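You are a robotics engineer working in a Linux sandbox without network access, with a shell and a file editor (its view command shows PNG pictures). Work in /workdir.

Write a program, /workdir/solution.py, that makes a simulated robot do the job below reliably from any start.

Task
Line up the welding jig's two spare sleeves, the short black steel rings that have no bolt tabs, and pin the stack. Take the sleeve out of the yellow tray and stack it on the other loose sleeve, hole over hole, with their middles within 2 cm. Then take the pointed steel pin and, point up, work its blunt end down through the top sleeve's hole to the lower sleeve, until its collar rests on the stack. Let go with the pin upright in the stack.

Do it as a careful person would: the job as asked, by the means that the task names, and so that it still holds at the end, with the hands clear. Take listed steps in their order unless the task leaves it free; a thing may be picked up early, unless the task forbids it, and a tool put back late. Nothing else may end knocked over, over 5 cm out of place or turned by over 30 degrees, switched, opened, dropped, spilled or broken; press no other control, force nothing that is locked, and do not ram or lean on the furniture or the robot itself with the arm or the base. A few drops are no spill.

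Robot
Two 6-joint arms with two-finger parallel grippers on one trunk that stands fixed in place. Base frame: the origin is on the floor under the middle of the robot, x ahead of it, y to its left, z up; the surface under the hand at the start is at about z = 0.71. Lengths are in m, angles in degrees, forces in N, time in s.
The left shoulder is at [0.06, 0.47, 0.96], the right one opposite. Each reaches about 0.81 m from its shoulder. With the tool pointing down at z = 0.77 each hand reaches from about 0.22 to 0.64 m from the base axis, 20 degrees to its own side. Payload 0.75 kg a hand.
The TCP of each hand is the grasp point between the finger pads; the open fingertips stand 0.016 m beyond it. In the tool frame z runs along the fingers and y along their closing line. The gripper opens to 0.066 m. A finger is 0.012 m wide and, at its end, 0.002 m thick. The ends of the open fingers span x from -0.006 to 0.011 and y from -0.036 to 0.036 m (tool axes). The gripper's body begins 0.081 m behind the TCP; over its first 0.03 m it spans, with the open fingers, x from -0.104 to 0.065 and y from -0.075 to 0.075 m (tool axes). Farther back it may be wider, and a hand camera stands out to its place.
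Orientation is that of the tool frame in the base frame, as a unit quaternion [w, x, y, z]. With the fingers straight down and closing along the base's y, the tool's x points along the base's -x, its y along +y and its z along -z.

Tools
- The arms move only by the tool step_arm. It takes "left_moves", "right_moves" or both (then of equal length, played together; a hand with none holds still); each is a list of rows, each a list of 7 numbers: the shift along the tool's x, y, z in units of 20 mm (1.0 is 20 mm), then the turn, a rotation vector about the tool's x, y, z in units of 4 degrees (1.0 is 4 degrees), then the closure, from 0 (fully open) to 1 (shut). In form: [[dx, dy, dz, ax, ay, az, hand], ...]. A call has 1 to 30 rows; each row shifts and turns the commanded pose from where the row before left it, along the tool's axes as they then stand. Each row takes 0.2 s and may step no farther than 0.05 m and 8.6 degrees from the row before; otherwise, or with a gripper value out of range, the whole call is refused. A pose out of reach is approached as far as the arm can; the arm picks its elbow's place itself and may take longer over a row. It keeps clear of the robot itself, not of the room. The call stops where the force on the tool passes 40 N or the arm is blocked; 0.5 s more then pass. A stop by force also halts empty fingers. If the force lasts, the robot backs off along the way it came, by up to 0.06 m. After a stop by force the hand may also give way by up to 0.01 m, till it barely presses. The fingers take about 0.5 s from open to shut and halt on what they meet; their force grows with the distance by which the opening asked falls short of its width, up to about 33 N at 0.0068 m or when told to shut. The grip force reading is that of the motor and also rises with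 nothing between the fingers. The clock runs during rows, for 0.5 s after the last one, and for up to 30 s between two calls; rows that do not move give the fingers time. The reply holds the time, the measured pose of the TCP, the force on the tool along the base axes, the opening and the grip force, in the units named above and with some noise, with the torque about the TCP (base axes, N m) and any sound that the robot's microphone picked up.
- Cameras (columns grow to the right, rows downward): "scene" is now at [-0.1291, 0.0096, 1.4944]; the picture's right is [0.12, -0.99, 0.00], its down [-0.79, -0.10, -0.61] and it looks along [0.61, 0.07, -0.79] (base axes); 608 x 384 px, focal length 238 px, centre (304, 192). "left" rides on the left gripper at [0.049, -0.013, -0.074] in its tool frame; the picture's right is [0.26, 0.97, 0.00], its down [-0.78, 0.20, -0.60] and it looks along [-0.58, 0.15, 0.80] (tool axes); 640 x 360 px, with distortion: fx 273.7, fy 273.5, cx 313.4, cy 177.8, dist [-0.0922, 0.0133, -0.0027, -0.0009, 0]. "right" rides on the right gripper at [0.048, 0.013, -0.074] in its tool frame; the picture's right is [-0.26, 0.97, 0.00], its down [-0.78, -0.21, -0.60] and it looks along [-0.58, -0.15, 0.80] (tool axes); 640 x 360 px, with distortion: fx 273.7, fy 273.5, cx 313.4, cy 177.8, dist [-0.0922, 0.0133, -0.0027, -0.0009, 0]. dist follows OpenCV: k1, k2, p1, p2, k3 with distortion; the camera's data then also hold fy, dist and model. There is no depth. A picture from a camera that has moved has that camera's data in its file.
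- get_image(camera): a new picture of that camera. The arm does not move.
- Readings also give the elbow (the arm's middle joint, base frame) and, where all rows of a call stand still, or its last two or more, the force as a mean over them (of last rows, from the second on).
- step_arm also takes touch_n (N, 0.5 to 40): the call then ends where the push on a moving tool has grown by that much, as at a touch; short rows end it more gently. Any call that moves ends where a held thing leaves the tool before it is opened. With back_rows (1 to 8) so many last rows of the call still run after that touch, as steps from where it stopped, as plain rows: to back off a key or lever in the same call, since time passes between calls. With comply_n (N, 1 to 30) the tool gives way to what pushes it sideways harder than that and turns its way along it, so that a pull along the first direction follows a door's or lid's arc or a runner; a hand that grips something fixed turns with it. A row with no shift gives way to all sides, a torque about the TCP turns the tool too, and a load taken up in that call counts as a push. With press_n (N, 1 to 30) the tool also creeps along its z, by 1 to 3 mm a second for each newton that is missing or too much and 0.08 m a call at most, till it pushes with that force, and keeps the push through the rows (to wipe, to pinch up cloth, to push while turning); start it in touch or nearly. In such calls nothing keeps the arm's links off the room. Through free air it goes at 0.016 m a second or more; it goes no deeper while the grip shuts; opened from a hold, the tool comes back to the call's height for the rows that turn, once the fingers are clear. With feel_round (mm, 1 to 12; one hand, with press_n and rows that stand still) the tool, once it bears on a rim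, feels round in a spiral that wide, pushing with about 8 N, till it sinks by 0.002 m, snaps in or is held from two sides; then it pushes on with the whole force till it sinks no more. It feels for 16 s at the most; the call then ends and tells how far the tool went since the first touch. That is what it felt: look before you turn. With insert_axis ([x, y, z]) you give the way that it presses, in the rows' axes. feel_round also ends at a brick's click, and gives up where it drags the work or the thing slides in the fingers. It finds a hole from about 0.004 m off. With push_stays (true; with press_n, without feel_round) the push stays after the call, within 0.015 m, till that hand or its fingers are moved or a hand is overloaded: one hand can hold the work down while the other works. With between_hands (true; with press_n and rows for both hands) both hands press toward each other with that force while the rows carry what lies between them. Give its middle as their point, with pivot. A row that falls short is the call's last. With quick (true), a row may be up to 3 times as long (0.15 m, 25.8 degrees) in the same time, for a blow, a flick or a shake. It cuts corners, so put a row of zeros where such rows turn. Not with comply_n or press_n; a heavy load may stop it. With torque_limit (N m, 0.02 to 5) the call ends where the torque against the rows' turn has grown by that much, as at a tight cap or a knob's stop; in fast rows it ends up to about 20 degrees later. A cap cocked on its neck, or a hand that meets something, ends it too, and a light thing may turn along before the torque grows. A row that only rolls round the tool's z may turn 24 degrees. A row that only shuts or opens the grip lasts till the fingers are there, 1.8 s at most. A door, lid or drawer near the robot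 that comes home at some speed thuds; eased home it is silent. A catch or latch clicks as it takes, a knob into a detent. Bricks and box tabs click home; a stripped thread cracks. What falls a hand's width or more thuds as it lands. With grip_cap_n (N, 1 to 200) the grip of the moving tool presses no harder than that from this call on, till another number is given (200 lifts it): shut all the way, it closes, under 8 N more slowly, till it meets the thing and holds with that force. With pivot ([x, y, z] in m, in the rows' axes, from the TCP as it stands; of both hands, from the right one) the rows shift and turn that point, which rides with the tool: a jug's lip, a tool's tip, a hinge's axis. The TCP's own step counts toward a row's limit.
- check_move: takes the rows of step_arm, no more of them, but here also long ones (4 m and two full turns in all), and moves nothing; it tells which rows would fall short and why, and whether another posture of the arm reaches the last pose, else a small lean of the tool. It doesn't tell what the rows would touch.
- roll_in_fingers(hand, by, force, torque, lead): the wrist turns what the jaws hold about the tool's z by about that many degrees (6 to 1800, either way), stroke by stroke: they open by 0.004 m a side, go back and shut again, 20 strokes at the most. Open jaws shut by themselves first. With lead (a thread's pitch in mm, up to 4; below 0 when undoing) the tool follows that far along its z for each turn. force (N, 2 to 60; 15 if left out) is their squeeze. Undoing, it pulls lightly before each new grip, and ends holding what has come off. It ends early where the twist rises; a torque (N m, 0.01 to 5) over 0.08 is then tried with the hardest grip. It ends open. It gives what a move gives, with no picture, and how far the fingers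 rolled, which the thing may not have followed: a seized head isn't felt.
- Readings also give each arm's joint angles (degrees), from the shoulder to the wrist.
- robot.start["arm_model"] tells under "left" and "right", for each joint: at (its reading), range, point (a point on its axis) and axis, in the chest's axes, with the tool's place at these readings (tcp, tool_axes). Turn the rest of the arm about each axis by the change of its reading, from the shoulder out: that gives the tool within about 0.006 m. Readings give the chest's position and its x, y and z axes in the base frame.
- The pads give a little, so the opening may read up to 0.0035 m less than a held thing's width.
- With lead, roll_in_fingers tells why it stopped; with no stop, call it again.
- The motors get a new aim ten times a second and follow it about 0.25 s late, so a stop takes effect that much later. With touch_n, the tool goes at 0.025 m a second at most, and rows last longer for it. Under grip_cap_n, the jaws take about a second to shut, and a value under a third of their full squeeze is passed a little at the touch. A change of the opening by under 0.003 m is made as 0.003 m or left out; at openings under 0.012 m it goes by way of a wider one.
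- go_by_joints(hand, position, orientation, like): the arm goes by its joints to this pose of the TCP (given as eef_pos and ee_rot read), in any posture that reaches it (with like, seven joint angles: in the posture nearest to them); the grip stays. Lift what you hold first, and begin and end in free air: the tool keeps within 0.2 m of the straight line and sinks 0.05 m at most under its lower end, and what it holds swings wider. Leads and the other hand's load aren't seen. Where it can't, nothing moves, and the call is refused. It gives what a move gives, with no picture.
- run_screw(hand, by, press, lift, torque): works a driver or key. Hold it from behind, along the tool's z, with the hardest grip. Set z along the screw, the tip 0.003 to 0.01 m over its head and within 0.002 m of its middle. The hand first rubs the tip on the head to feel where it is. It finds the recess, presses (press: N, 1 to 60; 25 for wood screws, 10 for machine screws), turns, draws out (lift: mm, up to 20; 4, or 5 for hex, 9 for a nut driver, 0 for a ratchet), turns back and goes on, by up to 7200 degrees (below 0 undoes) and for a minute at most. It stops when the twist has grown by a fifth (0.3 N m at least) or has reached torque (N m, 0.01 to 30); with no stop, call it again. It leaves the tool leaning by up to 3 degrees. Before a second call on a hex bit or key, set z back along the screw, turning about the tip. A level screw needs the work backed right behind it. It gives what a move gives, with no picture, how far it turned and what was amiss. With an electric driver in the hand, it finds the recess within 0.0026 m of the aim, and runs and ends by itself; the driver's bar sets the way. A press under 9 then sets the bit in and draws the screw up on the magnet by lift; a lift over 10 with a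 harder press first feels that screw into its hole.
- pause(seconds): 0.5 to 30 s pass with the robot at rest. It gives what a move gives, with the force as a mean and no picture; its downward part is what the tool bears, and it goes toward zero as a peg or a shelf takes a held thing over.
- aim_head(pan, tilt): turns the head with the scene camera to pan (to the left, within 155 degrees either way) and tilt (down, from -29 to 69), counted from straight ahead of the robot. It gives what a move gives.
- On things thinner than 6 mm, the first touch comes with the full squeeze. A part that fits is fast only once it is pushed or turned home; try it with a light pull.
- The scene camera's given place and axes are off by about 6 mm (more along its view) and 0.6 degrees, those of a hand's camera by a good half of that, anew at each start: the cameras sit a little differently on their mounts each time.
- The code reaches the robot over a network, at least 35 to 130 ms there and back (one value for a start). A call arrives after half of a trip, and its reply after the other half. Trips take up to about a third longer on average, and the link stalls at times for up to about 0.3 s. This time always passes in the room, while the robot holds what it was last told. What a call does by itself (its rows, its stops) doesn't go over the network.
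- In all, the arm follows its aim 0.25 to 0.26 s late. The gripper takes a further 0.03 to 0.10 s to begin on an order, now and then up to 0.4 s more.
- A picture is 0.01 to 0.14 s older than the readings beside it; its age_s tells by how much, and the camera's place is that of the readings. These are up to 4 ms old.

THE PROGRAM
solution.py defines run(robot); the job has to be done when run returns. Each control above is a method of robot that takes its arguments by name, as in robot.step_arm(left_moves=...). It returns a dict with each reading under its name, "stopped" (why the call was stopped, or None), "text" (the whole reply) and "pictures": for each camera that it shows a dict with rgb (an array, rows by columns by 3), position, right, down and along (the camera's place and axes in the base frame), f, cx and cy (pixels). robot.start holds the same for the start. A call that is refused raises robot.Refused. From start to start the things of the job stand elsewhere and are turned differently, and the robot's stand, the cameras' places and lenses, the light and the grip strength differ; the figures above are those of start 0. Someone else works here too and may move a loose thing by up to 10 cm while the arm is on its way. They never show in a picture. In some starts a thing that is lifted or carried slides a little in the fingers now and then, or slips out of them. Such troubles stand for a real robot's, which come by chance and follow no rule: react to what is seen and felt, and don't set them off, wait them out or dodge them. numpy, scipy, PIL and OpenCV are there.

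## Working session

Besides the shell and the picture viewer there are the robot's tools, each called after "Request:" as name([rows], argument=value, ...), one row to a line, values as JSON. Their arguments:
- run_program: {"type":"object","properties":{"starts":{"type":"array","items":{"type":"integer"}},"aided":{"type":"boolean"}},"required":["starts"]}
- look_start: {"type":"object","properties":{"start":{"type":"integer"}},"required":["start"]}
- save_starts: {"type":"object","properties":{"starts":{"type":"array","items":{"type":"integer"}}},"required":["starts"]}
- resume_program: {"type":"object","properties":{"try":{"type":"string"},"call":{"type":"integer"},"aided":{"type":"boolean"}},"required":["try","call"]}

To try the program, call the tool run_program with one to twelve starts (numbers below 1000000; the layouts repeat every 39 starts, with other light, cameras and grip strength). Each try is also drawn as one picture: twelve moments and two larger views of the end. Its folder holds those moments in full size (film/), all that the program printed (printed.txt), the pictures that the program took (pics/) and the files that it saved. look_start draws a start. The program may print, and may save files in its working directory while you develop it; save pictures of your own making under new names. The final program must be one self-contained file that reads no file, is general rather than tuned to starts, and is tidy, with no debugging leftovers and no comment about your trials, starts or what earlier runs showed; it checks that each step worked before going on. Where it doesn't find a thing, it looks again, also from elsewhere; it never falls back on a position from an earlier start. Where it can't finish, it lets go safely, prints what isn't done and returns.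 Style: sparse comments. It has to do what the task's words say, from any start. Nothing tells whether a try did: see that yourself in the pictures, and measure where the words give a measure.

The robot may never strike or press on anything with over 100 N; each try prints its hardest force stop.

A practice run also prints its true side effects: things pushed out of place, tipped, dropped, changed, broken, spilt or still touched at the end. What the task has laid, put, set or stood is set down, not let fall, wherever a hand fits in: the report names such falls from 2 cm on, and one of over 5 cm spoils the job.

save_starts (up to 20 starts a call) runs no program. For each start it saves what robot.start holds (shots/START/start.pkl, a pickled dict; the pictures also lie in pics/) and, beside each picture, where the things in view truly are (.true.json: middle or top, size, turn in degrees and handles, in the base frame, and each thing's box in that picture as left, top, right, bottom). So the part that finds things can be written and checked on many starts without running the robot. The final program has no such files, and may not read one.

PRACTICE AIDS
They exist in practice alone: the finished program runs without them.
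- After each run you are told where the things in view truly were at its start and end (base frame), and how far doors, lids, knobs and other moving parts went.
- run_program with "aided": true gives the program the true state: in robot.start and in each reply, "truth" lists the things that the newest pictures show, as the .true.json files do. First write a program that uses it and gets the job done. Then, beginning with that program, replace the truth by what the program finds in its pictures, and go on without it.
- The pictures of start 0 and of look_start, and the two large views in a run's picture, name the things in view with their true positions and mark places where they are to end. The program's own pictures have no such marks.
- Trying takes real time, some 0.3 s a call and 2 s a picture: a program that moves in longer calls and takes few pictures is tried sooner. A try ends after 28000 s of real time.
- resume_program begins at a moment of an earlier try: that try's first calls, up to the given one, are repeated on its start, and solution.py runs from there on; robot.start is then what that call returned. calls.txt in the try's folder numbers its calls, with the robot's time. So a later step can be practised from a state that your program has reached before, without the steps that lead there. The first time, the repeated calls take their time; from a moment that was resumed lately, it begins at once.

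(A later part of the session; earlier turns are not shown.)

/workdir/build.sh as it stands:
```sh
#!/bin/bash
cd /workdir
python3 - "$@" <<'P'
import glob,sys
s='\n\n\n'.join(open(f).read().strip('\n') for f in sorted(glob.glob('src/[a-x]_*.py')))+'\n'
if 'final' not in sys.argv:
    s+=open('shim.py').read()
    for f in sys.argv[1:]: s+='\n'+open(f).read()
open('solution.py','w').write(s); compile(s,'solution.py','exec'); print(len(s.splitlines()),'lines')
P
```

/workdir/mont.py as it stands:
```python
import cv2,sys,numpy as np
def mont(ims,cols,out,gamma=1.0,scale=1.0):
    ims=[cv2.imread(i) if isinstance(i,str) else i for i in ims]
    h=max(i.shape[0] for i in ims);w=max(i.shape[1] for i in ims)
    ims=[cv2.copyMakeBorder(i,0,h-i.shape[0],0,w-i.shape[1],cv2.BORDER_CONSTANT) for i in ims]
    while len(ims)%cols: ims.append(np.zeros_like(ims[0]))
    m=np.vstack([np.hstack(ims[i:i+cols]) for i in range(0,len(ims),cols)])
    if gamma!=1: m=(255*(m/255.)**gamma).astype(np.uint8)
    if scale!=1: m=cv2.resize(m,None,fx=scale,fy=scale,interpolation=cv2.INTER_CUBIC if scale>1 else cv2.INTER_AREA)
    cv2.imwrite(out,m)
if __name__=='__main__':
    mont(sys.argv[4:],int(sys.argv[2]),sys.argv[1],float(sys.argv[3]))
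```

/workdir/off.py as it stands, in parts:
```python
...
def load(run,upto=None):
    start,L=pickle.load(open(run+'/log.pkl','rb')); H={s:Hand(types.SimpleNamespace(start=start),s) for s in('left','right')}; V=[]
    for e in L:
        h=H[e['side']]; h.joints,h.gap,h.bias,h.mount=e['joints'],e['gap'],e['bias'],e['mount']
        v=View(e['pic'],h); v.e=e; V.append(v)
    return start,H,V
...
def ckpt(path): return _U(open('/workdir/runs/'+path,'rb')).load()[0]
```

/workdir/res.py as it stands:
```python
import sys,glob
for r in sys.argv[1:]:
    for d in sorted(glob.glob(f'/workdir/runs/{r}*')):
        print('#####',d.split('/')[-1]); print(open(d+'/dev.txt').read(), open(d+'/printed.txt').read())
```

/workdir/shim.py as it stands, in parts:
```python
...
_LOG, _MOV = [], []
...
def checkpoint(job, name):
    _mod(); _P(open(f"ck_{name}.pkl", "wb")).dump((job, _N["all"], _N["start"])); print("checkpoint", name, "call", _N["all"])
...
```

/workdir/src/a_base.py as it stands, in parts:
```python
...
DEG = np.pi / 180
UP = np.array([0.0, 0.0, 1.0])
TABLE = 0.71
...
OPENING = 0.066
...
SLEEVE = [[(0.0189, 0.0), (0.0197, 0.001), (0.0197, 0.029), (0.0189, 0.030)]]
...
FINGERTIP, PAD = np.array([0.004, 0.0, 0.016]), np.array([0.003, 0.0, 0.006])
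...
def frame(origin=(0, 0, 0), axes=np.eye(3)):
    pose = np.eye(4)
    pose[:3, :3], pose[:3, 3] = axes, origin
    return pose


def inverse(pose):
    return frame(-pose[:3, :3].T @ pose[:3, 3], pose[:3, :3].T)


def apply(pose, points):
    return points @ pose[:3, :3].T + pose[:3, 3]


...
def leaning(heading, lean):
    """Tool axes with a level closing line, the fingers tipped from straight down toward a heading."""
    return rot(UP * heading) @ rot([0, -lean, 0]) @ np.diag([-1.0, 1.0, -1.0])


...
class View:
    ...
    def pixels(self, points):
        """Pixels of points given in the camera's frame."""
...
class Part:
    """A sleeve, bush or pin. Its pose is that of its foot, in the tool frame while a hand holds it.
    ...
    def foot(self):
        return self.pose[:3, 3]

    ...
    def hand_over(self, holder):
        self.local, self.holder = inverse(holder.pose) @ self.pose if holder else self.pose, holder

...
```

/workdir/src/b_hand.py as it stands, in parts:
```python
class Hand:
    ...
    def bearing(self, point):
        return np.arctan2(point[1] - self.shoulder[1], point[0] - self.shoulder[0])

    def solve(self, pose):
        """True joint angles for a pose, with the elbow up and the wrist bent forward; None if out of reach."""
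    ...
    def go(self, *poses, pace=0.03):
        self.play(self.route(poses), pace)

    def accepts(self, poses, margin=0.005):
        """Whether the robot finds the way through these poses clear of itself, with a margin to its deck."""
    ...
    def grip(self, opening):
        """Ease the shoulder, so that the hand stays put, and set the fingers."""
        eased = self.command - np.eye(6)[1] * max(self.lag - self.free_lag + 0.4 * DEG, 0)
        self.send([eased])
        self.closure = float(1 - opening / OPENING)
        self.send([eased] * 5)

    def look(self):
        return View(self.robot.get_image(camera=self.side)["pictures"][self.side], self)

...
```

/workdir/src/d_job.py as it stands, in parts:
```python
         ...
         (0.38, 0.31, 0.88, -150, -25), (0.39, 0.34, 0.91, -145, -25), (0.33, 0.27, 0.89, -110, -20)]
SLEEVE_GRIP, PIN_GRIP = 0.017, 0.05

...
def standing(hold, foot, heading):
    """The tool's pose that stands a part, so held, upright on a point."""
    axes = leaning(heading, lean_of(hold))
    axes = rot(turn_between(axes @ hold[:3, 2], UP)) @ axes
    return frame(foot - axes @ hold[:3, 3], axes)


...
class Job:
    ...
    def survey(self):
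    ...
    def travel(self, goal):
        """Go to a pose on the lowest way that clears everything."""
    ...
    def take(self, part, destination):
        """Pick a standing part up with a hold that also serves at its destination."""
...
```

Request:
run_program(starts=[0,6,19,28,11,12,14,15,16,17,24,38], aided=true)

```text
start 0: the program ran to its end; ended at 215 s after 203 calls; force stops 0; side effects: spare bush tipped; picture: runs/023_start0/film.png
truly, at the start (base frame, m): spare bush middle [0.33, 0.23, 0.729], turned -90.0 degrees; spare bush middle [0.345, -0.086, 0.725], turned -35.0 degrees; locating pin middle [0.53, 0.18, 0.75], turned -90.0 degrees; pin tray middle [0.35, 0.23, 0.727], turned -90.0 degrees; shim middle [0.5, -0.215, 0.711], turned -65.0 degrees; gusset bracket middle [0.65, 0.2, 0.728], turned -78.0 degrees; shim middle [0.61, -0.275, 0.712], turned -125.0 degrees; front right hand clamp middle [0.773, -0.068, 1.195], turned to -0.0 degrees (shut 0.0, open 75.0)
truly, at the end (base frame, m): spare bush middle [0.345, -0.087, 0.755], turned 14.0 degrees; spare bush middle [0.345, -0.086, 0.725], turned -35.0 degrees; locating pin middle [0.53, 0.18, 0.75], turned -85.0 degrees; gusset bracket middle [0.65, 0.2, 0.728], turned -78.0 degrees; pin tray middle [0.35, 0.23, 0.727], turned -90.0 degrees; shim middle [0.5, -0.215, 0.711], turned -65.0 degrees; gusset bracket middle [0.55, 0.74, 0.758], turned -90.0 degrees; shim middle [0.61, -0.275, 0.712], turned -125.0 degrees
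truly, parts that move: front right hand clamp turns from 0 (shut) to 75 (open) degrees: -0 at the start, -0 to -0 on the way, -0 at the end
the left arm did not get there: stopped in row 8 (left hand): the held thing left the tool; the commanded pose is now the measured one
the grip missed
the left arm did not get there: stopped in row 2 (left hand): the held thing left the tool; the commanded pose is now the measured one
a part was not found again
a part was not found again

start 6: the program ran to its end; ended at 159 s after 152 calls; force stops 0; side effects: none; picture: runs/023_start6/film.png
truly, at the start (base frame, m): spare bush middle [0.33, 0.13, 0.729], turned -90.0 degrees; spare bush middle [0.46, -0.107, 0.725], turned 0.0 degrees; locating pin middle [0.53, 0.08, 0.75], turned -90.0 degrees; pin tray middle [0.35, 0.13, 0.727], turned -90.0 degrees; shim middle [0.5, -0.315, 0.711], turned -65.0 degrees; gusset bracket middle [0.65, 0.1, 0.728], turned -78.0 degrees; shim middle [0.61, -0.375, 0.712], turned -125.0 degrees; front right hand clamp middle [0.773, -0.169, 1.195], turned to -0.0 degrees (shut 0.0, open 75.0)
truly, at the end (base frame, m): spare bush middle [0.46, -0.107, 0.755], turned -57.0 degrees; spare bush middle [0.46, -0.107, 0.725], turned 0.0 degrees; locating pin middle [0.459, -0.107, 0.78], turned -75.0 degrees; pin tray middle [0.35, 0.13, 0.727], turned -90.0 degrees; shim middle [0.5, -0.315, 0.711], turned -65.0 degrees; gusset bracket middle [0.65, 0.1, 0.728], turned -78.0 degrees; shim middle [0.61, -0.375, 0.712], turned -125.0 degrees; front right hand clamp middle [0.773, -0.169, 1.195], turned to -0.0 degrees (shut 0.0, open 75.0)
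truly, parts that move: front right hand clamp turns from 0 (shut) to 75 (open) degrees: -0 at the start, -0 to -0 on the way, -0 at the end

start 19: the program ran to its end; ended at 162 s after 154 calls; force stops 0; side effects: none; picture: runs/023_start19/film.png
truly, at the start (base frame, m): spare bush middle [0.23, 0.18, 0.729], turned -90.0 degrees; spare bush middle [0.344, -0.161, 0.725], turned -139.0 degrees; locating pin middle [0.43, 0.13, 0.75], turned -90.0 degrees; pin tray middle [0.25, 0.18, 0.727], turned -90.0 degrees; shim middle [0.4, -0.265, 0.711], turned -65.0 degrees; gusset bracket middle [0.55, 0.15, 0.728], turned -78.0 degrees; shim middle [0.51, -0.325, 0.712], turned -125.0 degrees; front right hand clamp middle [0.673, -0.119, 1.195], turned to -0.0 degrees (shut 0.0, open 75.0)
truly, at the end (base frame, m): spare bush middle [0.344, -0.16, 0.755], turned -24.0 degrees; spare bush middle [0.344, -0.161, 0.725], turned -139.0 degrees; locating pin middle [0.344, -0.16, 0.78], turned -93.0 degrees; shim middle [0.4, -0.265, 0.711], turned -65.0 degrees; shim middle [0.51, -0.325, 0.712], turned -125.0 degrees; pin tray middle [0.25, 0.18, 0.727], turned -90.0 degrees; gusset bracket middle [0.55, 0.15, 0.728], turned -78.0 degrees; front right hand clamp middle [0.673, -0.119, 1.195], turned to -0.0 degrees (shut 0.0, open 75.0)
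truly, parts that move: front right hand clamp turns from 0 (shut) to 75 (open) degrees: -0 at the start, -0 to -0 on the way, -0 at the end

start 28: the program ran to its end; ended at 193 s after 175 calls; force stops 0; side effects: none; picture: runs/023_start28/film.png
truly, at the start (base frame, m): spare bush middle [0.28, 0.18, 0.729], turned -90.0 degrees; spare bush middle [0.338, -0.166, 0.725], turned 19.0 degrees; locating pin middle [0.48, 0.13, 0.75], turned -90.0 degrees; pin tray middle [0.3, 0.18, 0.727], turned -90.0 degrees; shim middle [0.45, -0.265, 0.711], turned -65.0 degrees; gusset bracket middle [0.6, 0.15, 0.728], turned -78.0 degrees; shim middle [0.56, -0.325, 0.712], turned -125.0 degrees; front right hand clamp middle [0.723, -0.119, 1.195], turned to -0.0 degrees (shut 0.0, open 75.0)
truly, at the end (base frame, m): spare bush middle [0.338, -0.166, 0.755], turned -69.0 degrees; spare bush middle [0.338, -0.166, 0.725], turned 19.0 degrees; locating pin middle [0.337, -0.166, 0.78], turned -87.0 degrees; shim middle [0.45, -0.265, 0.711], turned -65.0 degrees; pin tray middle [0.3, 0.18, 0.727], turned -90.0 degrees; shim middle [0.56, -0.325, 0.712], turned -125.0 degrees; gusset bracket middle [0.6, 0.15, 0.728], turned -78.0 degrees
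truly, parts that move: front right hand clamp turns from 0 (shut) to 75 (open) degrees: -0 at the start, -0 to -0 on the way, -0 at the end
the pin missed the hole

start 11: the program ran to its end; ended at 170 s after 208 calls; force stops 0; side effects: none; picture: runs/023_start11/film.png
truly, at the start (base frame, m): spare bush middle [0.23, 0.18, 0.729], turned -90.0 degrees; spare bush middle [0.344, -0.012, 0.725], turned -77.0 degrees; locating pin middle [0.43, 0.13, 0.75], turned -90.0 degrees; pin tray middle [0.25, 0.18, 0.727], turned -90.0 degrees; shim middle [0.4, -0.265, 0.711], turned -65.0 degrees; gusset bracket middle [0.55, 0.15, 0.728], turned -78.0 degrees; shim middle [0.51, -0.325, 0.712], turned -125.0 degrees
truly, at the end (base frame, m): spare bush middle [0.344, -0.012, 0.755], turned -24.0 degrees; spare bush middle [0.344, -0.012, 0.725], turned -77.0 degrees; locating pin middle [0.345, -0.012, 0.78], turned -101.0 degrees; pin tray middle [0.25, 0.18, 0.727], turned -90.0 degrees; gusset bracket middle [0.55, 0.15, 0.728], turned -78.0 degrees; shim middle [0.4, -0.265, 0.711], turned -65.0 degrees; shim middle [0.51, -0.325, 0.712], turned -125.0 degrees

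start 12: the program ran to its end; ended at 169 s after 209 calls; force stops 0; side effects: none; picture: runs/023_start12/film.png
truly, at the start (base frame, m): spare bush middle [0.23, 0.18, 0.729], turned -90.0 degrees; spare bush middle [0.332, -0.025, 0.725], turned 84.0 degrees; locating pin middle [0.43, 0.13, 0.75], turned -90.0 degrees; pin tray middle [0.25, 0.18, 0.727], turned -90.0 degrees; gusset bracket middle [0.55, 0.15, 0.728], turned -78.0 degrees; shim middle [0.4, -0.265, 0.711], turned -65.0 degrees
truly, at the end (base frame, m): spare bush middle [0.331, -0.025, 0.755], turned -3.0 degrees; spare bush middle [0.332, -0.025, 0.725], turned 84.0 degrees; locating pin middle [0.332, -0.026, 0.78], turned -108.0 degrees; pin tray middle [0.25, 0.18, 0.727], turned -90.0 degrees; shim middle [0.4, -0.265, 0.711], turned -65.0 degrees; gusset bracket middle [0.55, 0.15, 0.728], turned -78.0 degrees; shim middle [0.51, -0.325, 0.712], turned -125.0 degrees

start 14: the program ran to its end; ended at 172 s after 158 calls; force stops 0; side effects: none; picture: runs/023_start14/film.png
truly, at the start (base frame, m): spare bush middle [0.28, 0.23, 0.729], turned -90.0 degrees; spare bush middle [0.36, -0.058, 0.725], turned -121.0 degrees; locating pin middle [0.48, 0.18, 0.75], turned -90.0 degrees; pin tray middle [0.3, 0.23, 0.727], turned -90.0 degrees; gusset bracket middle [0.6, 0.2, 0.728], turned -78.0 degrees; shim middle [0.45, -0.215, 0.711], turned -65.0 degrees; shim middle [0.56, -0.275, 0.712], turned -125.0 degrees
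truly, at the end (base frame, m): spare bush middle [0.36, -0.059, 0.755], turned -58.0 degrees; spare bush middle [0.36, -0.058, 0.725], turned -121.0 degrees; locating pin middle [0.359, -0.058, 0.78], turned -99.0 degrees; shim middle [0.45, -0.215, 0.711], turned -65.0 degrees; pin tray middle [0.3, 0.23, 0.727], turned -90.0 degrees; shim middle [0.56, -0.275, 0.712], turned -125.0 degrees; gusset bracket middle [0.6, 0.2, 0.728], turned -78.0 degrees

start 15: the program ran to its end; ended at 177 s after 159 calls; force stops 0; side effects: none; picture: runs/023_start15/film.png
truly, at the start (base frame, m): spare bush middle [0.28, 0.23, 0.729], turned -90.0 degrees; spare bush middle [0.306, -0.03, 0.725], turned 135.0 degrees; locating pin middle [0.48, 0.18, 0.75], turned -90.0 degrees; pin tray middle [0.3, 0.23, 0.727], turned -90.0 degrees; shim middle [0.45, -0.215, 0.711], turned -65.0 degrees; gusset bracket middle [0.6, 0.2, 0.728], turned -78.0 degrees; shim middle [0.56, -0.275, 0.712], turned -125.0 degrees
truly, at the end (base frame, m): spare bush middle [0.306, -0.03, 0.755], turned -63.0 degrees; spare bush middle [0.306, -0.03, 0.725], turned 135.0 degrees; locating pin middle [0.306, -0.031, 0.78], turned -109.0 degrees; pin tray middle [0.3, 0.23, 0.727], turned -90.0 degrees; shim middle [0.45, -0.215, 0.711], turned -65.0 degrees; shim middle [0.56, -0.275, 0.712], turned -125.0 degrees

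start 16: the program ran to its end; ended at 178 s after 156 calls; force stops 0; side effects: none; picture: runs/023_start16/film.png
truly, at the start (base frame, m): spare bush middle [0.33, 0.23, 0.729], turned -90.0 degrees; spare bush middle [0.434, -0.074, 0.725], turned 101.0 degrees; locating pin middle [0.53, 0.18, 0.75], turned -90.0 degrees; pin tray middle [0.35, 0.23, 0.727], turned -90.0 degrees; shim middle [0.5, -0.215, 0.711], turned -65.0 degrees; gusset bracket middle [0.65, 0.2, 0.728], turned -78.0 degrees; shim middle [0.61, -0.275, 0.712], turned -125.0 degrees
truly, at the end (base frame, m): spare bush middle [0.433, -0.075, 0.755], turned -45.0 degrees; spare bush middle [0.434, -0.074, 0.725], turned 101.0 degrees; locating pin middle [0.433, -0.075, 0.78], turned -83.0 degrees; shim middle [0.5, -0.215, 0.711], turned -65.0 degrees; pin tray middle [0.35, 0.23, 0.727], turned -90.0 degrees; shim middle [0.61, -0.275, 0.712], turned -125.0 degrees; gusset bracket middle [0.65, 0.2, 0.728], turned -78.0 degrees; front right hand clamp middle [0.773, -0.069, 1.195], turned to -0.0 degrees (shut 0.0, open 75.0)
truly, parts that move: front right hand clamp turns from 0 (shut) to 75 (open) degrees: -0 at the start, -0 to -0 on the way, -0 at the end

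start 17: the program ran to its end; ended at 172 s after 164 calls; force stops 0; side effects: none; picture: runs/023_start17/film.png
truly, at the start (base frame, m): spare bush middle [0.28, 0.23, 0.729], turned -90.0 degrees; spare bush middle [0.273, 0.044, 0.725], turned -144.0 degrees; locating pin middle [0.48, 0.18, 0.75], turned -90.0 degrees; pin tray middle [0.3, 0.23, 0.727], turned -90.0 degrees; shim middle [0.45, -0.215, 0.711], turned -65.0 degrees; gusset bracket middle [0.6, 0.2, 0.728], turned -78.0 degrees; shim middle [0.56, -0.275, 0.712], turned -125.0 degrees
truly, at the end (base frame, m): spare bush middle [0.273, 0.043, 0.755], turned -154.0 degrees; spare bush middle [0.273, 0.044, 0.725], turned -144.0 degrees; locating pin middle [0.274, 0.043, 0.78], turned -104.0 degrees; pin tray middle [0.3, 0.23, 0.727], turned -90.0 degrees; shim middle [0.45, -0.215, 0.711], turned -65.0 degrees; shim middle [0.56, -0.275, 0.712], turned -125.0 degrees; gusset bracket middle [0.6, 0.2, 0.728], turned -78.0 degrees

start 24: the program ran to its end; ended at 164 s after 148 calls; force stops 0; side effects: none; picture: runs/023_start24/film.png
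truly, at the start (base frame, m): spare bush middle [0.33, 0.23, 0.729], turned -90.0 degrees; spare bush middle [0.425, -0.087, 0.725], turned -15.0 degrees; locating pin middle [0.53, 0.18, 0.75], turned -90.0 degrees; pin tray middle [0.35, 0.23, 0.727], turned -90.0 degrees; shim middle [0.5, -0.215, 0.711], turned -65.0 degrees; gusset bracket middle [0.65, 0.2, 0.728], turned -78.0 degrees
truly, at the end (base frame, m): spare bush middle [0.425, -0.087, 0.755], turned -146.0 degrees; spare bush middle [0.425, -0.087, 0.725], turned -15.0 degrees; locating pin middle [0.425, -0.087, 0.78], turned -84.0 degrees; shim middle [0.5, -0.215, 0.711], turned -65.0 degrees; pin tray middle [0.35, 0.23, 0.727], turned -90.0 degrees; shim middle [0.61, -0.275, 0.712], turned -125.0 degrees; gusset bracket middle [0.65, 0.2, 0.728], turned -78.0 degrees

start 38: the program ran to its end; ended at 168 s after 158 calls; force stops 0; side effects: none; picture: runs/023_start38/film.png
truly, at the start (base frame, m): spare bush middle [0.28, 0.08, 0.729], turned -90.0 degrees; spare bush middle [0.331, -0.033, 0.725], turned -105.0 degrees; locating pin middle [0.48, 0.03, 0.75], turned -90.0 degrees; pin tray middle [0.3, 0.08, 0.727], turned -90.0 degrees; gusset bracket middle [0.6, 0.05, 0.728], turned -78.0 degrees; shim middle [0.45, -0.365, 0.711], turned -65.0 degrees; gusset bracket middle [0.5, 0.59, 0.758], turned -90.0 degrees
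truly, at the end (base frame, m): spare bush middle [0.33, -0.033, 0.755], turned -64.0 degrees; spare bush middle [0.331, -0.033, 0.725], turned -105.0 degrees; locating pin middle [0.331, -0.033, 0.78], turned -105.0 degrees; pin tray middle [0.3, 0.08, 0.727], turned -90.0 degrees; shim middle [0.45, -0.365, 0.711], turned -65.0 degrees; gusset bracket middle [0.6, 0.05, 0.728], turned -78.0 degrees; shim middle [0.56, -0.425, 0.712], turned -125.0 degrees
```

```bash
cd /workdir; python3 res.py 023_start0 | cut -c1-170; python3 res.py 023_start28 | sed -n '/pin/,$p' | tail -32 | cut -c1-170
```

```text
##### 023_start0
== advance, call 1
cal True [-0.   -0.05  0.06 -1.31  2.97  0.4 ]
survey [('pin', [523.0, 185.0, 710.0], 0.92), ('upper', [322.0, 232.0, 713.0], 0.96), ('lower', [341.0, -83.0, 711.0], 1.0), ('?', [524.0, 104.0, 710.0], 0.89), ('?', [52
== advance, call 25
plan 22.0 7.8
  v12 upper [320.1 231.4 714.7] m 0.96 
  v13 upper [319.8 231.8 714.3] m 0.93 
    move 2 [ 0.27 -0.13  0.26  0.04 -0.2  -0.02]
  v14 upper [320.1 231.8 713.9] m 0.87 
    move 0 [ 0.57 -0.17 -0.07  0.04 -0.2  -0.02]
    grip 0 0.0411
    lift 8
  v15 held [ 9.5  0.1 21.9] ax [21.8  0.5] m [0.87] gap 0.0411 z 729.7
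plan 21.8 -63.1
  ! travel the left arm did not get there: stopped in row 8 (left hand): the held thing left the tool; the commanded pose is now the measured one view 15 call 51
  ! advance the left arm did not get there: stopped in row 8 (left hand): the held thing left the tool; the commanded pose is now the measured one view 15 call 51
== recover, call 51
    grip 0.066 0.0659
== advance, call 53
search [('pin', [523.0, 185.0, 710.0]), ('upper', [349.0, 254.0, 713.0]), ('lower', [341.0, -83.0, 711.0])]
== advance, call 61
plan 22.0 13.3
  v18 upper [347.5 253.  715.9] m 0.87 
  v19 upper [347.3 253.5 714.9] m 0.77 
    move 2 [-0.36 -0.37  0.37 -0.07 -0.26 -0.09]
  v20 upper [347.6 253.8 714.3] m 0.74 
    move 0 [-0.03 -0.03 -0.32 -0.07 -0.26 -0.09]
    grip 0 0.0422
    lift 9
  v21 held [ 9.4  0.2 21.9] ax [21.5  0.1] m [0.79, 0.79, 0.25, 0.24, 0.17, 0.79] gap 0.0422 z 731.8
plan 21.5 -63.1
  v22 held [ 9.9  0.2 21.6] ax [22.4  0.2] m [0.79, 0.79, 0.79, 0.17, 0.18, 0.79] gap 0.0422 z 764.9
  v22 lower [339.  -83.6 712. ] m 1.00 rel [-37.73 -12.    22.87]
  v23 held [ 9.7  0.2 22. ] ax [22.9  0.2] m [0.74, 0.74, 0.74, 0.31, 0.3, 0.75] gap 0.0418 z 760.2
  v23 lower [340.1 -83.2 711.7] m 0.97 rel [-3.38 -2.79 18.48]
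    move 7 [ 0.51 -0.01  0.43  0.25 -0.07  0.2 ]
  v24 held [ 9.7  0.2 22. ] ax [22.9  0.2] m [0.7, 0.7, 0.32, 0.32, 0.34, 0.7] gap 0.0418 z 747.2
  v24 lower [340.  -83.  711.6] m 1.00 rel [-0.41 -0.12  5.64]
    sink 10 [-0.03  1.53 -0.28  0.04  0.01  0.11] lag 0.71 0.65
  v25 held [ 9.8  0.2 22. ] ax [23.4  0.4] m [0.7, 0.7, 0.32, 0.32, 0.32, 0.7] gap 0.0418 z 741.9
    grip 0.066 0.0659
  v26 upper [340.3 -84.4 742.5] m 0.76 
  v26 lower [340.  -83.3 711.6] m 1.00 
== advance, call 114
plan 22.0 -41.6
  v27 pin [523.9 183.6 708.9] m 0.97 
  v28 pin [523.6 183.8 708.8] m 0.99 
    move 5 [-0.06  0.8   0.64  0.08 -0.14  0.12]
  v29 pin [523.  183.8 709.3] m 0.99 
    move 0 [-0.69  0.77  1.16  0.08 -0.14  0.12]
    grip 0 0.0244
    grip 0.066 0.0659
  ! advance the grip missed view 29 call 133
== recover, call 133
== advance, call 133
plan 22.0 -41.7
  v30 pin [523.8 184.2 708.8] m 0.97 
  v31 pin [523.1 184.2 708.9] m 0.99 
    move 1 [-0.78 -0.24  1.08  0.11 -0.07  0.18]
  v32 pin [522.8 184.3 709.2] m 0.99 
    move 3 [-0.29 -0.06  0.67 -0.13  0.14 -0.01]
    grip 0 0.017
  ! lift the left arm did not get there: stopped in row 2 (left hand): the held thing left the tool; the commanded pose is now the measured one view 32 call 160
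  ! advance the left arm did not get there: stopped in row 2 (left hand): the held thing left the tool; the commanded pose is now the measured one view 32 call 160
== recover, call 160
    grip 0.066 0.0659
== advance, call 162
  ! search a part was not found again view 37 call 182
  ! advance a part was not found again view 37 call 182
== recover, call 182
== advance, call 182
  ! search a part was not found again view 42 call 202
  ! advance a part was not found again view 42 call 202
 the left arm did not get there: stopped in row 8 (left hand): the held thing left the tool; the commanded pose is now the measured one
the grip missed
the left arm did not get there: stopped in row 2 (left hand): the held thing left the tool; the commanded pose is now the measured one
a part was not found again
a part was not found again

plan 42.7 -66.1
  v25 held [38.2 -0.2 41.8] ax [42.3  0.7] m [0.91] gap 0.0169 z 796.1
  v25 upper [ 340.7 -167.7  740. ] m 0.96 rel [-74.94  39.19  26.07]
  v26 held [38.1 -0.2 42. ] ax [42.2  0.7] m [0.86] gap 0.0169 z 786.6
  v26 upper [ 340.7 -167.7  740. ] m 0.86 rel [-3.44 -3.17 16.53]
    move 1 [-0.02 -0.14 -0.51 -0.16 -0.08  0.09]
  v27 held [38.6 -0.3 41.5] ax [42.9  0.8] m [0.91] gap 0.0169 z 776.6
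  v27 upper [ 341.4 -166.4  740. ] m 0.91 rel [-1.04 -0.66  6.59]
    sink 9 [-1.62  1.84 -0.01 -0.26 -0.11 -0.17] lag 0.25 0.13
  ! advance the pin missed the hole view 27 call 125
== recover, call 125
    lift 4
  v28 held [38.3 -0.2 41.7] ax [42.4  0.7] m [0.81, 0.81, 0.33, 0.32, 0.2, 0.81] gap 0.0169 z 792.5
== advance, call 130
plan 42.4 -66.2
  v29 held [38.3 -0.2 41.8] ax [42.4  0.6] m [0.88] gap 0.0169 z 809.8
  v29 upper [ 340.6 -167.7  740.1] m 0.98 rel [-76.97  32.12  39.7 ]
  v30 held [38.5 -0.2 41.6] ax [42.7  0.7] m [0.87] gap 0.0169 z 786.1
  v30 upper [ 341.8 -166.5  740.1] m 1.00 rel [-6.32 -0.25 15.99]
    move 1 [ 0.82 -0.7   1.08 -0.5  -0.22  0.11]
  v31 held [38.5 -0.2 41.6] ax [42.9  0.7] m [0.9] gap 0.0169 z 775.0
  v31 upper [ 341.1 -166.3  740.1] m 0.98 rel [-0.19  0.61  4.92]
    sink 17 [ 0.95  0.49  8.47 -0.43 -0.38  0.1 ] lag 0.33 0.32
    sink 11 [-2.21  1.18 -1.18  0.06  0.21 -0.14] lag 0.37 0.16
  v32 held [38.6 -0.1 41.5] ax [42.9  0.6] m [0.82, 0.82, 0.82, 0.24, 0.24, 0.85] gap 0.0169 z 741.3
    grip 0.066 0.066
  v33 pin [ 340.8 -167.8  738.2] m 0.94 
  v33 upper [ 340.2 -165.9  739.9] m 1.00 
  v33 lower [ 340.5 -166.3  709.2] m 1.00 
== advance, call 174
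 the pin missed the hole
```

View /workdir/runs/023_start0/film.png

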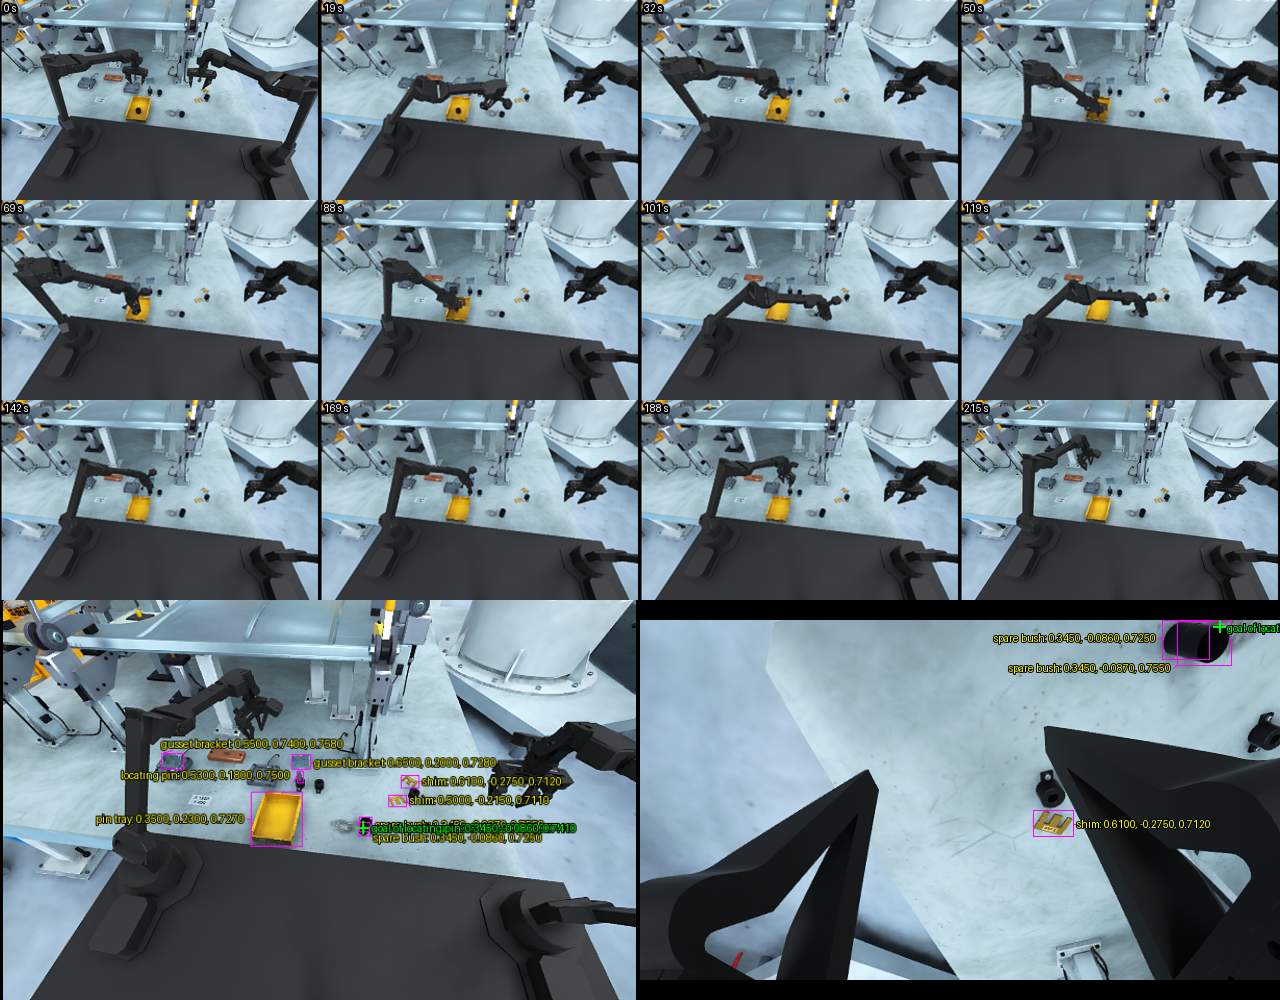

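```bash
cd /workdir; cat > t22.py <<'P'
from off import *
st,H,V=load('runs/023_start0')
for i in (12,16,18,26):
    print(i,[(t['centre'],t['tilt'],t['yaw']) for t in V[i].e['truth'] if t['name']=='spare bush'])
ims=[]
for i in (12,13,14,18,19,20,26,21):
    v=V[i]; f=v.e['fits'][0]; p=Part(SLEEVE,f[1]); h=v.hand
    c=v.pixels(apply((inverse(v.e['mount']) if f[2] else inverse(v.pose))@f[1],UP[None]*.015))[0].astype(int)
    im=cv2.copyMakeBorder(v.rgb[:,:,::-1],100,100,100,100,0)[c[1]+30:c[1]+170,c[0]+30:c[0]+170]
    ims.append(cv2.resize((255*(im/255.)**.6).astype(np.uint8),None,fx=2.5,fy=2.5,interpolation=cv2.INTER_CUBIC))
cv2.imwrite('v/a.png',np.vstack([np.hstack(ims[:4]),np.hstack(ims[4:])]))
P
python3 t22.py; sed -n 48,56p runs/023_start0/calls.txt | cut -c1-220;  sed -n 155,162p runs/023_start0/calls.txt | cut -c1-220
```

```text
12 [([0.33, 0.23, 0.729], 0, -90.0), ([0.345, -0.086, 0.725], 0, -35.0)]
16 [([0.357, 0.252, 0.729], 180, 88.0), ([0.345, -0.086, 0.725], 0, -35.0)]
18 [([0.357, 0.252, 0.729], 180, 88.0), ([0.345, -0.086, 0.725], 0, -35.0)]
26 [([0.345, -0.087, 0.755], 180, 14.0), ([0.345, -0.086, 0.725], 0, -35.0)]
48 59.0 s check_move
49 59.1 s check_move
50 60.5 s step_arm
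51 63.3 s step_arm
52 64.1 s step_arm
53 66.1 s step_arm
54 66.2 s check_move
55 66.3 s check_move
56 68.9 s step_arm
155 166.6 s step_arm
156 167.6 s step_arm
157 168.6 s step_arm
158 169.5 s step_arm
159 170.5 s step_arm
160 171.9 s step_arm
161 172.7 s step_arm
162 174.7 s step_arm
```

View /workdir/v/a.png

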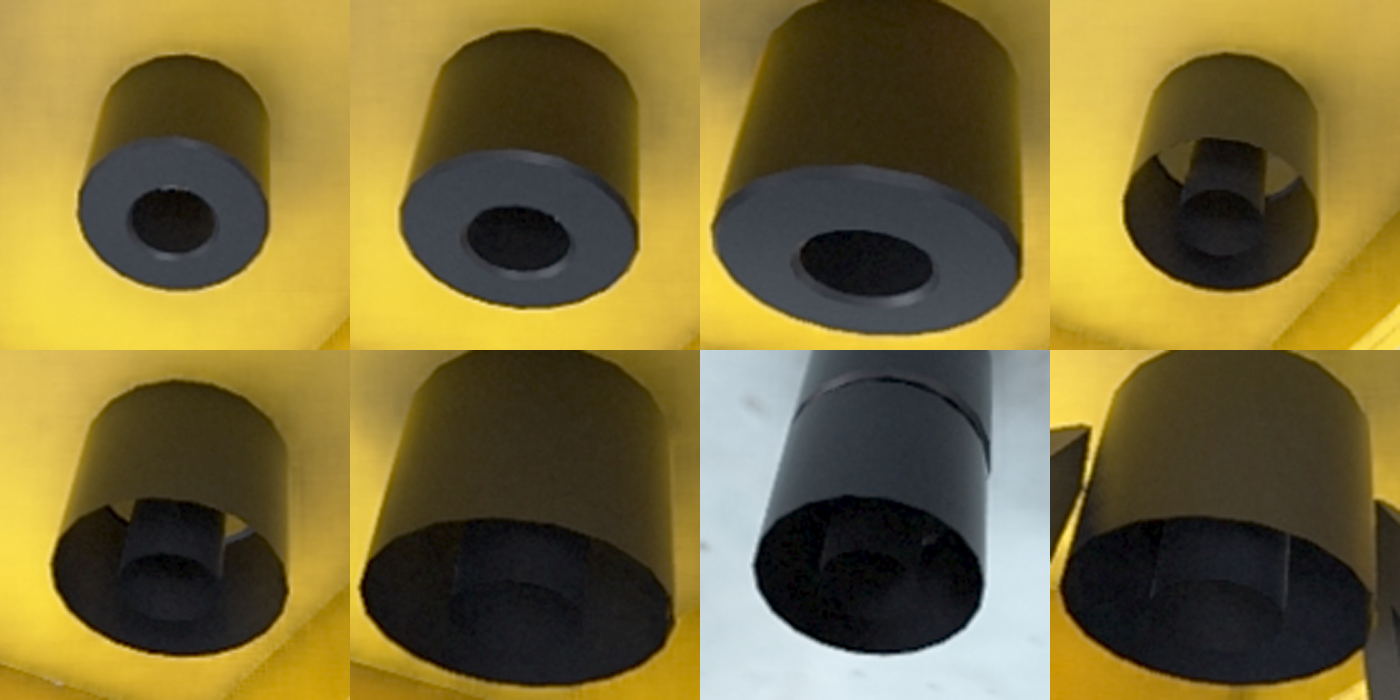

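```bash
cd /workdir; cat > t23.py <<'P'
from off import *
j=ckpt('021_start4/ck_25.pkl'); h=j.hand
print(np.degrees(h.limits).T, h.wrist_length, h.shoulder)
for z,leans in ((.73,(35,-35,45,-45)),(.795,(50,-45))):
  for lean in leans:
    print('z',z,'lean',lean,' (columns: turn -180..165 step 15; value bend/10)')
    for r in (.35,.4,.45,.5,.55,.6,.65,.7):
        p=h.shoulder*[1,1,0]+[r*np.cos(-.9),r*np.sin(-.9),z]; s=''
        for t in range(-180,180,15):
            ax=leaning(-.9+t*DEG,lean*DEG); q=h.solve(frame(p-ax@PAD,ax))
            s+='  .' if q is None else '%3d'%(np.degrees(q[4])//10)
        print('%.2f'%r,s)
P
python3 t23.py; for s in 6 19 28 11 12 14 15 16 17 24 38; do echo -n "$s: "; grep -h held runs/023_start$s/dev.txt | sed -E 's/.*held \[ *([-0-9.]+) +[-0-9.]+ +([-0-9.]+) *\].*/\2/' | tr '\n' ' '; echo; done
```

```text
[[-175. -104.    2. -175. -105. -175.]
 [ 175.   70.  178.  175.  126.  175.]] 0.1998116112742201 [0.06 0.47 0.96]
z 0.73 lean 35  (columns: turn -180..165 step 15; value bend/10)
0.35   .  .  7  6  6  5  5  4  3  3  2  .  .  .  2  3  3  4  5  5  6  6  7  .
0.40   .  .  8  7  7  6  5  4  3  2  2  2  .  2  2  2  3  4  5  6  7  7  8  .
0.45   .  .  9  8  7  6  5  4  3  3  2  1  .  1  2  3  3  4  5  6  7  8  9  9
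0.50   .  .  .  .  .  7  6  5  4  3  2  1  .  1  2  3  4  5  6  7  .  .  .  .
0.55   .  .  .  .  .  .  7  6  4  3  2  1  0  1  2  3  4  6  7  .  .  .  .  .
0.60   .  .  .  .  .  .  .  .  5  4  2  1  1  1  2  4  5  .  .  .  .  .  .  .
0.65   .  .  .  .  .  .  .  .  .  .  3  2  2  2  3  .  .  .  .  .  .  .  .  .
0.70   .  .  .  .  .  .  .  .  .  .  .  .  .  .  .  .  .  .  .  .  .  .  .  .
z 0.73 lean -35  (columns: turn -180..165 step 15; value bend/10)
0.35   .  2  2  3  3  4  5  5  6  7  7  7  7  7  7  7  6  5  5  4  3  3  2  2
0.40   .  2  2  2  3  4  5  6  7  7  8  8  8  8  8  7  7  6  5  4  3  2  2  2
0.45   .  1  2  3  3  4  5  6  7  8  9  .  .  .  9  8  7  6  5  4  3  3  2  1
0.50   .  1  2  3  4  5  6  7  .  .  .  .  .  .  .  .  .  7  6  5  4  3  2  1
0.55   .  1  2  3  4  6  .  .  .  .  .  .  .  .  .  .  .  .  .  6  4  3  2  1
0.60   .  1  2  4  5  .  .  .  .  .  .  .  .  .  .  .  .  .  .  .  5  4  2  1
0.65   .  2  3  .  .  .  .  .  .  .  .  .  .  .  .  .  .  .  .  .  .  .  3  2
0.70   .  .  .  .  .  .  .  .  .  .  .  .  .  .  .  .  .  .  .  .  .  .  .  .
z 0.73 lean 45  (columns: turn -180..165 step 15; value bend/10)
0.35   .  .  8  8  7  6  5  5  4  4  .  .  .  .  .  4  4  5  5  6  7  8  8  .
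0.40   .  .  9  8  8  7  6  5  4  3  3  .  .  .  3  3  4  5  6  7  8  8  9  .
0.45   .  .  .  .  8  7  6  5  4  3  3  2  .  2  3  3  4  5  6  7  8  .  .  .
0.50   .  .  .  .  .  .  7  6  4  3  2  2  .  2  2  3  4  6  7  .  .  .  .  .
0.55   .  .  .  .  .  .  .  6  5  3  2  1  .  1  2  3  5  6  .  .  .  .  .  .
0.60   .  .  .  .  .  .  .  .  5  4  2  1  .  1  2  4  5  .  .  .  .  .  .  .
0.65   .  .  .  .  .  .  .  .  .  .  2  1  0  1  2  .  .  .  .  .  .  .  .  .
0.70   .  .  .  .  .  .  .  .  .  .  .  .  .  .  .  .  .  .  .  .  .  .  .  .
z 0.73 lean -45  (columns: turn -180..165 step 15; value bend/10)
0.35   .  4  4  4  4  5  5  6  7  8  8  9  9  9  8  8  7  6  5  5  4  4  4  4
0.40   .  3  3  4  4  5  6  7  8  8  9 10 10 10  9  8  8  7  6  5  4  4  3  3
0.45   .  3  3  3  4  5  6  7  8  .  .  .  .  .  .  .  8  7  6  5  4  3  3  3
0.50   .  2  2  3  4  6  7  .  .  .  .  .  .  .  .  .  .  .  7  6  4  3  2  2
0.55   .  1  2  3  5  6  .  .  .  .  .  .  .  .  .  .  .  .  .  6  5  3  2  1
0.60   .  1  2  4  5  .  .  .  .  .  .  .  .  .  .  .  .  .  .  .  5  4  2  1
0.65   .  1  2  .  .  .  .  .  .  .  .  .  .  .  .  .  .  .  .  .  .  .  2  1
0.70   .  .  .  .  .  .  .  .  .  .  .  .  .  .  .  .  .  .  .  .  .  .  .  .
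z 0.795 lean 50  (columns: turn -180..165 step 15; value bend/10)
0.35   .  .  9  9  8  7  6  6  5  4  4  .  .  .  4  4  5  6  6  7  8  9  9  .
0.40   .  . 10  9  9  8  7  6  5  4  3  3  .  3  3  4  5  6  7  8  9  9 10  .
0.45   .  .  . 10  9  8  7  6  5  4  3  2  .  2  3  4  5  6  7  8  9 10  .  .
0.50   .  .  .  .  .  9  8  6  5  4  3  2  .  2  3  4  5  6  8  9  .  .  .  .
0.55   .  .  .  .  .  .  8  7  5  4  2  1  .  1  2  4  5  7  8  .  .  .  .  .
0.60   .  .  .  .  .  .  .  .  5  4  2  1  .  1  2  4  5  .  .  .  .  .  .  .
0.65   .  .  .  .  .  .  .  .  .  4  3  1  0  1  3  4  .  .  .  .  .  .  .  .
0.70   .  .  .  .  .  .  .  .  .  .  3  2  1  2  3  .  .  .  .  .  .  .  .  .
z 0.795 lean -45  (columns: turn -180..165 step 15; value bend/10)
0.35   .  3  3  4  4  5  6  7  8  8  9  9  9  9  9  8  8  7  6  5  4  4  3  3
0.40   .  2  3  3  4  5  6  7  8  9 10 10 10 10 10  9  8  7  6  5  4  3  3  2
0.45   .  2  2  3  4  6  7  8  9 10  .  .  .  .  . 10  9  8  7  6  4  3  2  2
0.50   .  1  2  3  5  6  7  9  .  .  .  .  .  .  .  .  .  9  7  6  5  3  2  1
0.55   .  1  2  4  5  6  8  .  .  .  .  .  .  .  .  .  .  .  8  6  5  4  2  1
0.60   .  1  2  4  5  7  .  .  .  .  .  .  .  .  .  .  .  .  .  .  5  4  2  1
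0.65   .  1  3  4  .  .  .  .  .  .  .  .  .  .  .  .  .  .  .  .  .  4  3  1
0.70   .  2  3  .  .  .  .  .  .  .  .  .  .  .  .  .  .  .  .  .  .  .  3  2
6: 18.4 18.4 18.4 18.4 18.4 42.3 42.3 42.8 42.4 42.5 
19: 18.6 18.6 18.6 18.6 18.9 42.2 42.2 42.3 42.2 42.3 
28: 19.3 19.3 19.3 19.9 19.9 41.5 41.8 42. 41.5 41.7 41.8 41.6 41.6 41.5 
11: 21.3 24.2 24.2 24.2 24.7 53.5 53.2 53.3 53.3 53.2 
12: 21.8 21.8 21.8 21.8 22.3 54.1 54.1 54.1 54.1 54.1 
14: 26. 21.6 21.6 22.1 22.2 52.8 52.6 52.6 52.6 52.5 
15: 21.1 21.1 21.7 21.7 21.5 53.6 53.7 53.6 53.6 53.4 
16: 21.8 19.1 19.1 19.7 19.7 48.5 48.6 48.6 48.5 48.5 
17: 22.2 22.2 22.7 22.7 22.7 66.1 66.1 71.9 71.9 71.9 71.6 
24: 21.1 21.1 21.1 21.1 21.6 45.7 45.9 45.8 45.6 46. 
38: 22.1 22.1 22.1 22.1 22. 53.3 53.3 53.3 53.3 53.4 
```

```bash
cd /workdir; python3 res.py 023_start14 | sed -n 5,20p | cut -c1-150; python3 res.py 023_start11 | sed -n 5,50p | cut -c1-150; cat > exp7.py <<'P'
def _around(job, point):
    hand, views = job.hand, []
    for turn, back in ((0, 0.13), (-60, 0.1), (50, 0.1), (-110, 0.08), (100, 0.08)):
        heading = hand.bearing(point) + turn * DEG * hand.mirror
        place = [*point[:2] - back * np.array([np.cos(heading), np.sin(heading)]), TABLE + 0.14]
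        poses = [frame(place, leaning(heading, lean * DEG)) for lean in (-10, 0, 12, 24, 36)]
        pose = next((pose for pose in poses if hand.solve(pose) is not None and hand.accepts([pose])), None)
        if pose is not None:
            job.travel(pose)
            views.append(hand.look())
def experiment(robot):
    job = Job(robot); hand = job.hand
    job.idle.go(frame((0.3, 0.4 * job.idle.mirror, 1.0), leaning(0, 0)))
    job.survey()
    rng = np.random.default_rng(int(abs(job.lower.foot[1]) * 1e6))
    for part, a in ((job.pin, job.socket), (job.upper, job.upper)):
        try:
            spot = a.foot + (job.lower.foot - a.foot) * (0.5 if part is job.pin else rng.choice([0, 0.65]))
            job.take(part, spot)
            h = hand.bearing(spot) + rng.uniform(-1, 0.3)
            job.travel(standing(part.local, spot + 0.05 * UP, h))
            if part is job.upper:
                hand.go(frame(hand.pose[:3, 3], leaning(h, -25 * DEG)))
            part.hand_over(None); job.held = None; job.lost.append(part)
            hand.grip(OPENING)
            checkpoint(job, "drop_" + _nm(job, part))
            _around(job, part.foot)
            print(_nm(job, part), len(_LOG), [(t["name"], t["centre"], t["tilt"], t["yaw"]) for t in _LOG[-1]["truth"] if t["name"] in ("spare bush", "locating pin")])
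        except Trouble as t:
            print(t)
P
sed -i 's/SLEEVE_GRIP, PIN_GRIP = 0.017, 0.05$/SLEEVE_GRIP, PIN_GRIP = 0.017, 0.0525/' src/d_job.py; ./build.sh exp7.py
```

```text
== advance, call 25
plan 22.0 -95.7
  v12 upper [289.5 237.1 715.6] m 0.99 
  v13 upper [289.3 237.1 715.2] m 0.89 
    move 3 [-0.53  0.87 -0.33 -0.18  0.31 -0.58]
  v14 upper [289.5 237.  715. ] m 0.70 
    move 0 [-0.29  0.77 -0.52 -0.18  0.31 -0.58]
    grip 0 0.0398
    lift 8
  v15 held [11.4 -0.  26. ] ax [28.7  1.6] m [0.65, 0.66, 0.66, 0.67, 0.14, 0.66] gap 0.0398 z 730.4
plan 28.7 -58.8
  v16 held [10.9 -0.1 21.6] ax [21.4 -0. ] m [0.69, 0.69, 0.69, 0.07, 0.1, 0.9] gap 0.0398 z 772.1
  v16 lower [373.2 -50.3 714.6] m 0.96 rel [-63.4   -3.29  27.48]
  v17 held [10.9 -0.1 21.6] ax [21.4 -0. ] m [0.95] gap 0.0398 z 761.5
  v17 lower [374.6 -50.2 714.5] m 0.76 rel [-2.38 -2.78 17.02]
    move 1 [-0.01 -0.86 -0.79 -0.17 -0.    0.09]
== advance, call 25
plan 26.0 -140.6
  v12 upper [226.8 176.7 712.8] m 0.81 
  v13 upper [226.2 176.2 712. ] m 0.77 
    move 6 [ 0.84  0.3   0.26 -0.02  0.13 -0.12]
  v14 upper [226.2 176.3 711.6] m 0.71 
    move 0 [ 0.85  0.36 -0.1  -0.02  0.13 -0.12]
    grip 0 0.0396
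    lift 8
  v15 held [11.1  0.1 21.3] ax [24.8 -0.3] m [0.84, 0.84, 0.84, 0.16, 0.11, 0.83] gap 0.0396 z 729.4
plan 24.8 -70.4
  v16 held [12.7  0.1 24.2] ax [24.  -0.1] m [1.0] gap 0.0395 z 760.9
  v16 lower [335.5 -17.6 709. ] m 0.98 rel [-39.2   -3.63  21.85]
  v17 held [12.7  0.1 24.2] ax [24.  -0.1] m [1.0] gap 0.0395 z 754.1
  v17 lower [336.9 -17.5 708. ] m 1.00 rel [-4.48  0.03 16.12]
    move 1 [ 0.05  0.67 -0.55  0.    0.1   0.32]
  v18 held [12.7  0.1 24.2] ax [24.  -0.1] m [1.0] gap 0.0395 z 744.5
  v18 lower [336.9 -17.6 707.9] m 1.00 rel [-0.06 -0.61  6.59]
    sink 15 [-1.27  1.22 -0.17  0.11  0.24 -0.05] lag 0.29 -0.07
  v19 held [12.4  0.1 24.7] ax [23.9  0. ] m [1.0] gap 0.0395 z 737.8
    grip 0.066 0.0655
  v20 upper [338.1 -19.6 738.2] m 0.99 
  v20 lower [337.2 -17.7 707.9] m 1.00 
== advance, call 128
plan 18.0 -53.5
  v21 pin [426.6 122.5 705.9] m 0.91 
  v22 pin [426.1 122.7 706.6] m 0.95 
    move 9 [-0.09 -0.4   0.55  0.06  0.08 -0.33]
  v23 pin [425.5 123.2 706.9] m 0.97 
    move 0 [-0.65  0.1   0.89  0.06  0.08 -0.33]
    grip 0 0.0169
    lift 14
  v24 held [17.4  0.6 53.5] ax [17.7 -0.1] m [0.98] gap 0.0169 z 748.1
plan 17.7 -60.4
  v25 held [17.6  0.5 53.2] ax [18.  -0.2] m [0.97] gap 0.0169 z 798.1
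  v25 upper [337.6 -20.  739.5] m 0.94 rel [-33.68 -15.18  28.61]
  v26 held [17.5  0.6 53.3] ax [17.8 -0.2] m [0.99] gap 0.0169 z 784.9
  v26 upper [338.  -19.7 739. ] m 0.93 rel [-1.05 -2.88 15.91]
    move 1 [-0.56 -0.84 -1.13 -0.18 -0.05 -0.22]
  v27 held [17.4  0.5 53.3] ax [17.7 -0.2] m [0.99] gap 0.0169 z 776.2
  v27 upper [338.  -19.8 739. ] m 0.97 rel [0.57 0.84 7.15]
    sink 9 [ 2.33 -1.    8.29 -0.39 -0.42  0.39] lag -0.19 -0.19
    sink 19 [-0.92  1.74  1.81  0.22  0.03 -0.08] lag 0.33 -0.01
  v28 held [17.3  0.5 53.2] ax [17.5 -0.2] m [0.98] gap 0.0169 z 737.3
    grip 0.066 0.066
  v29 pin [338.9 -19.  736.6] m 0.96 
1092 lines
```

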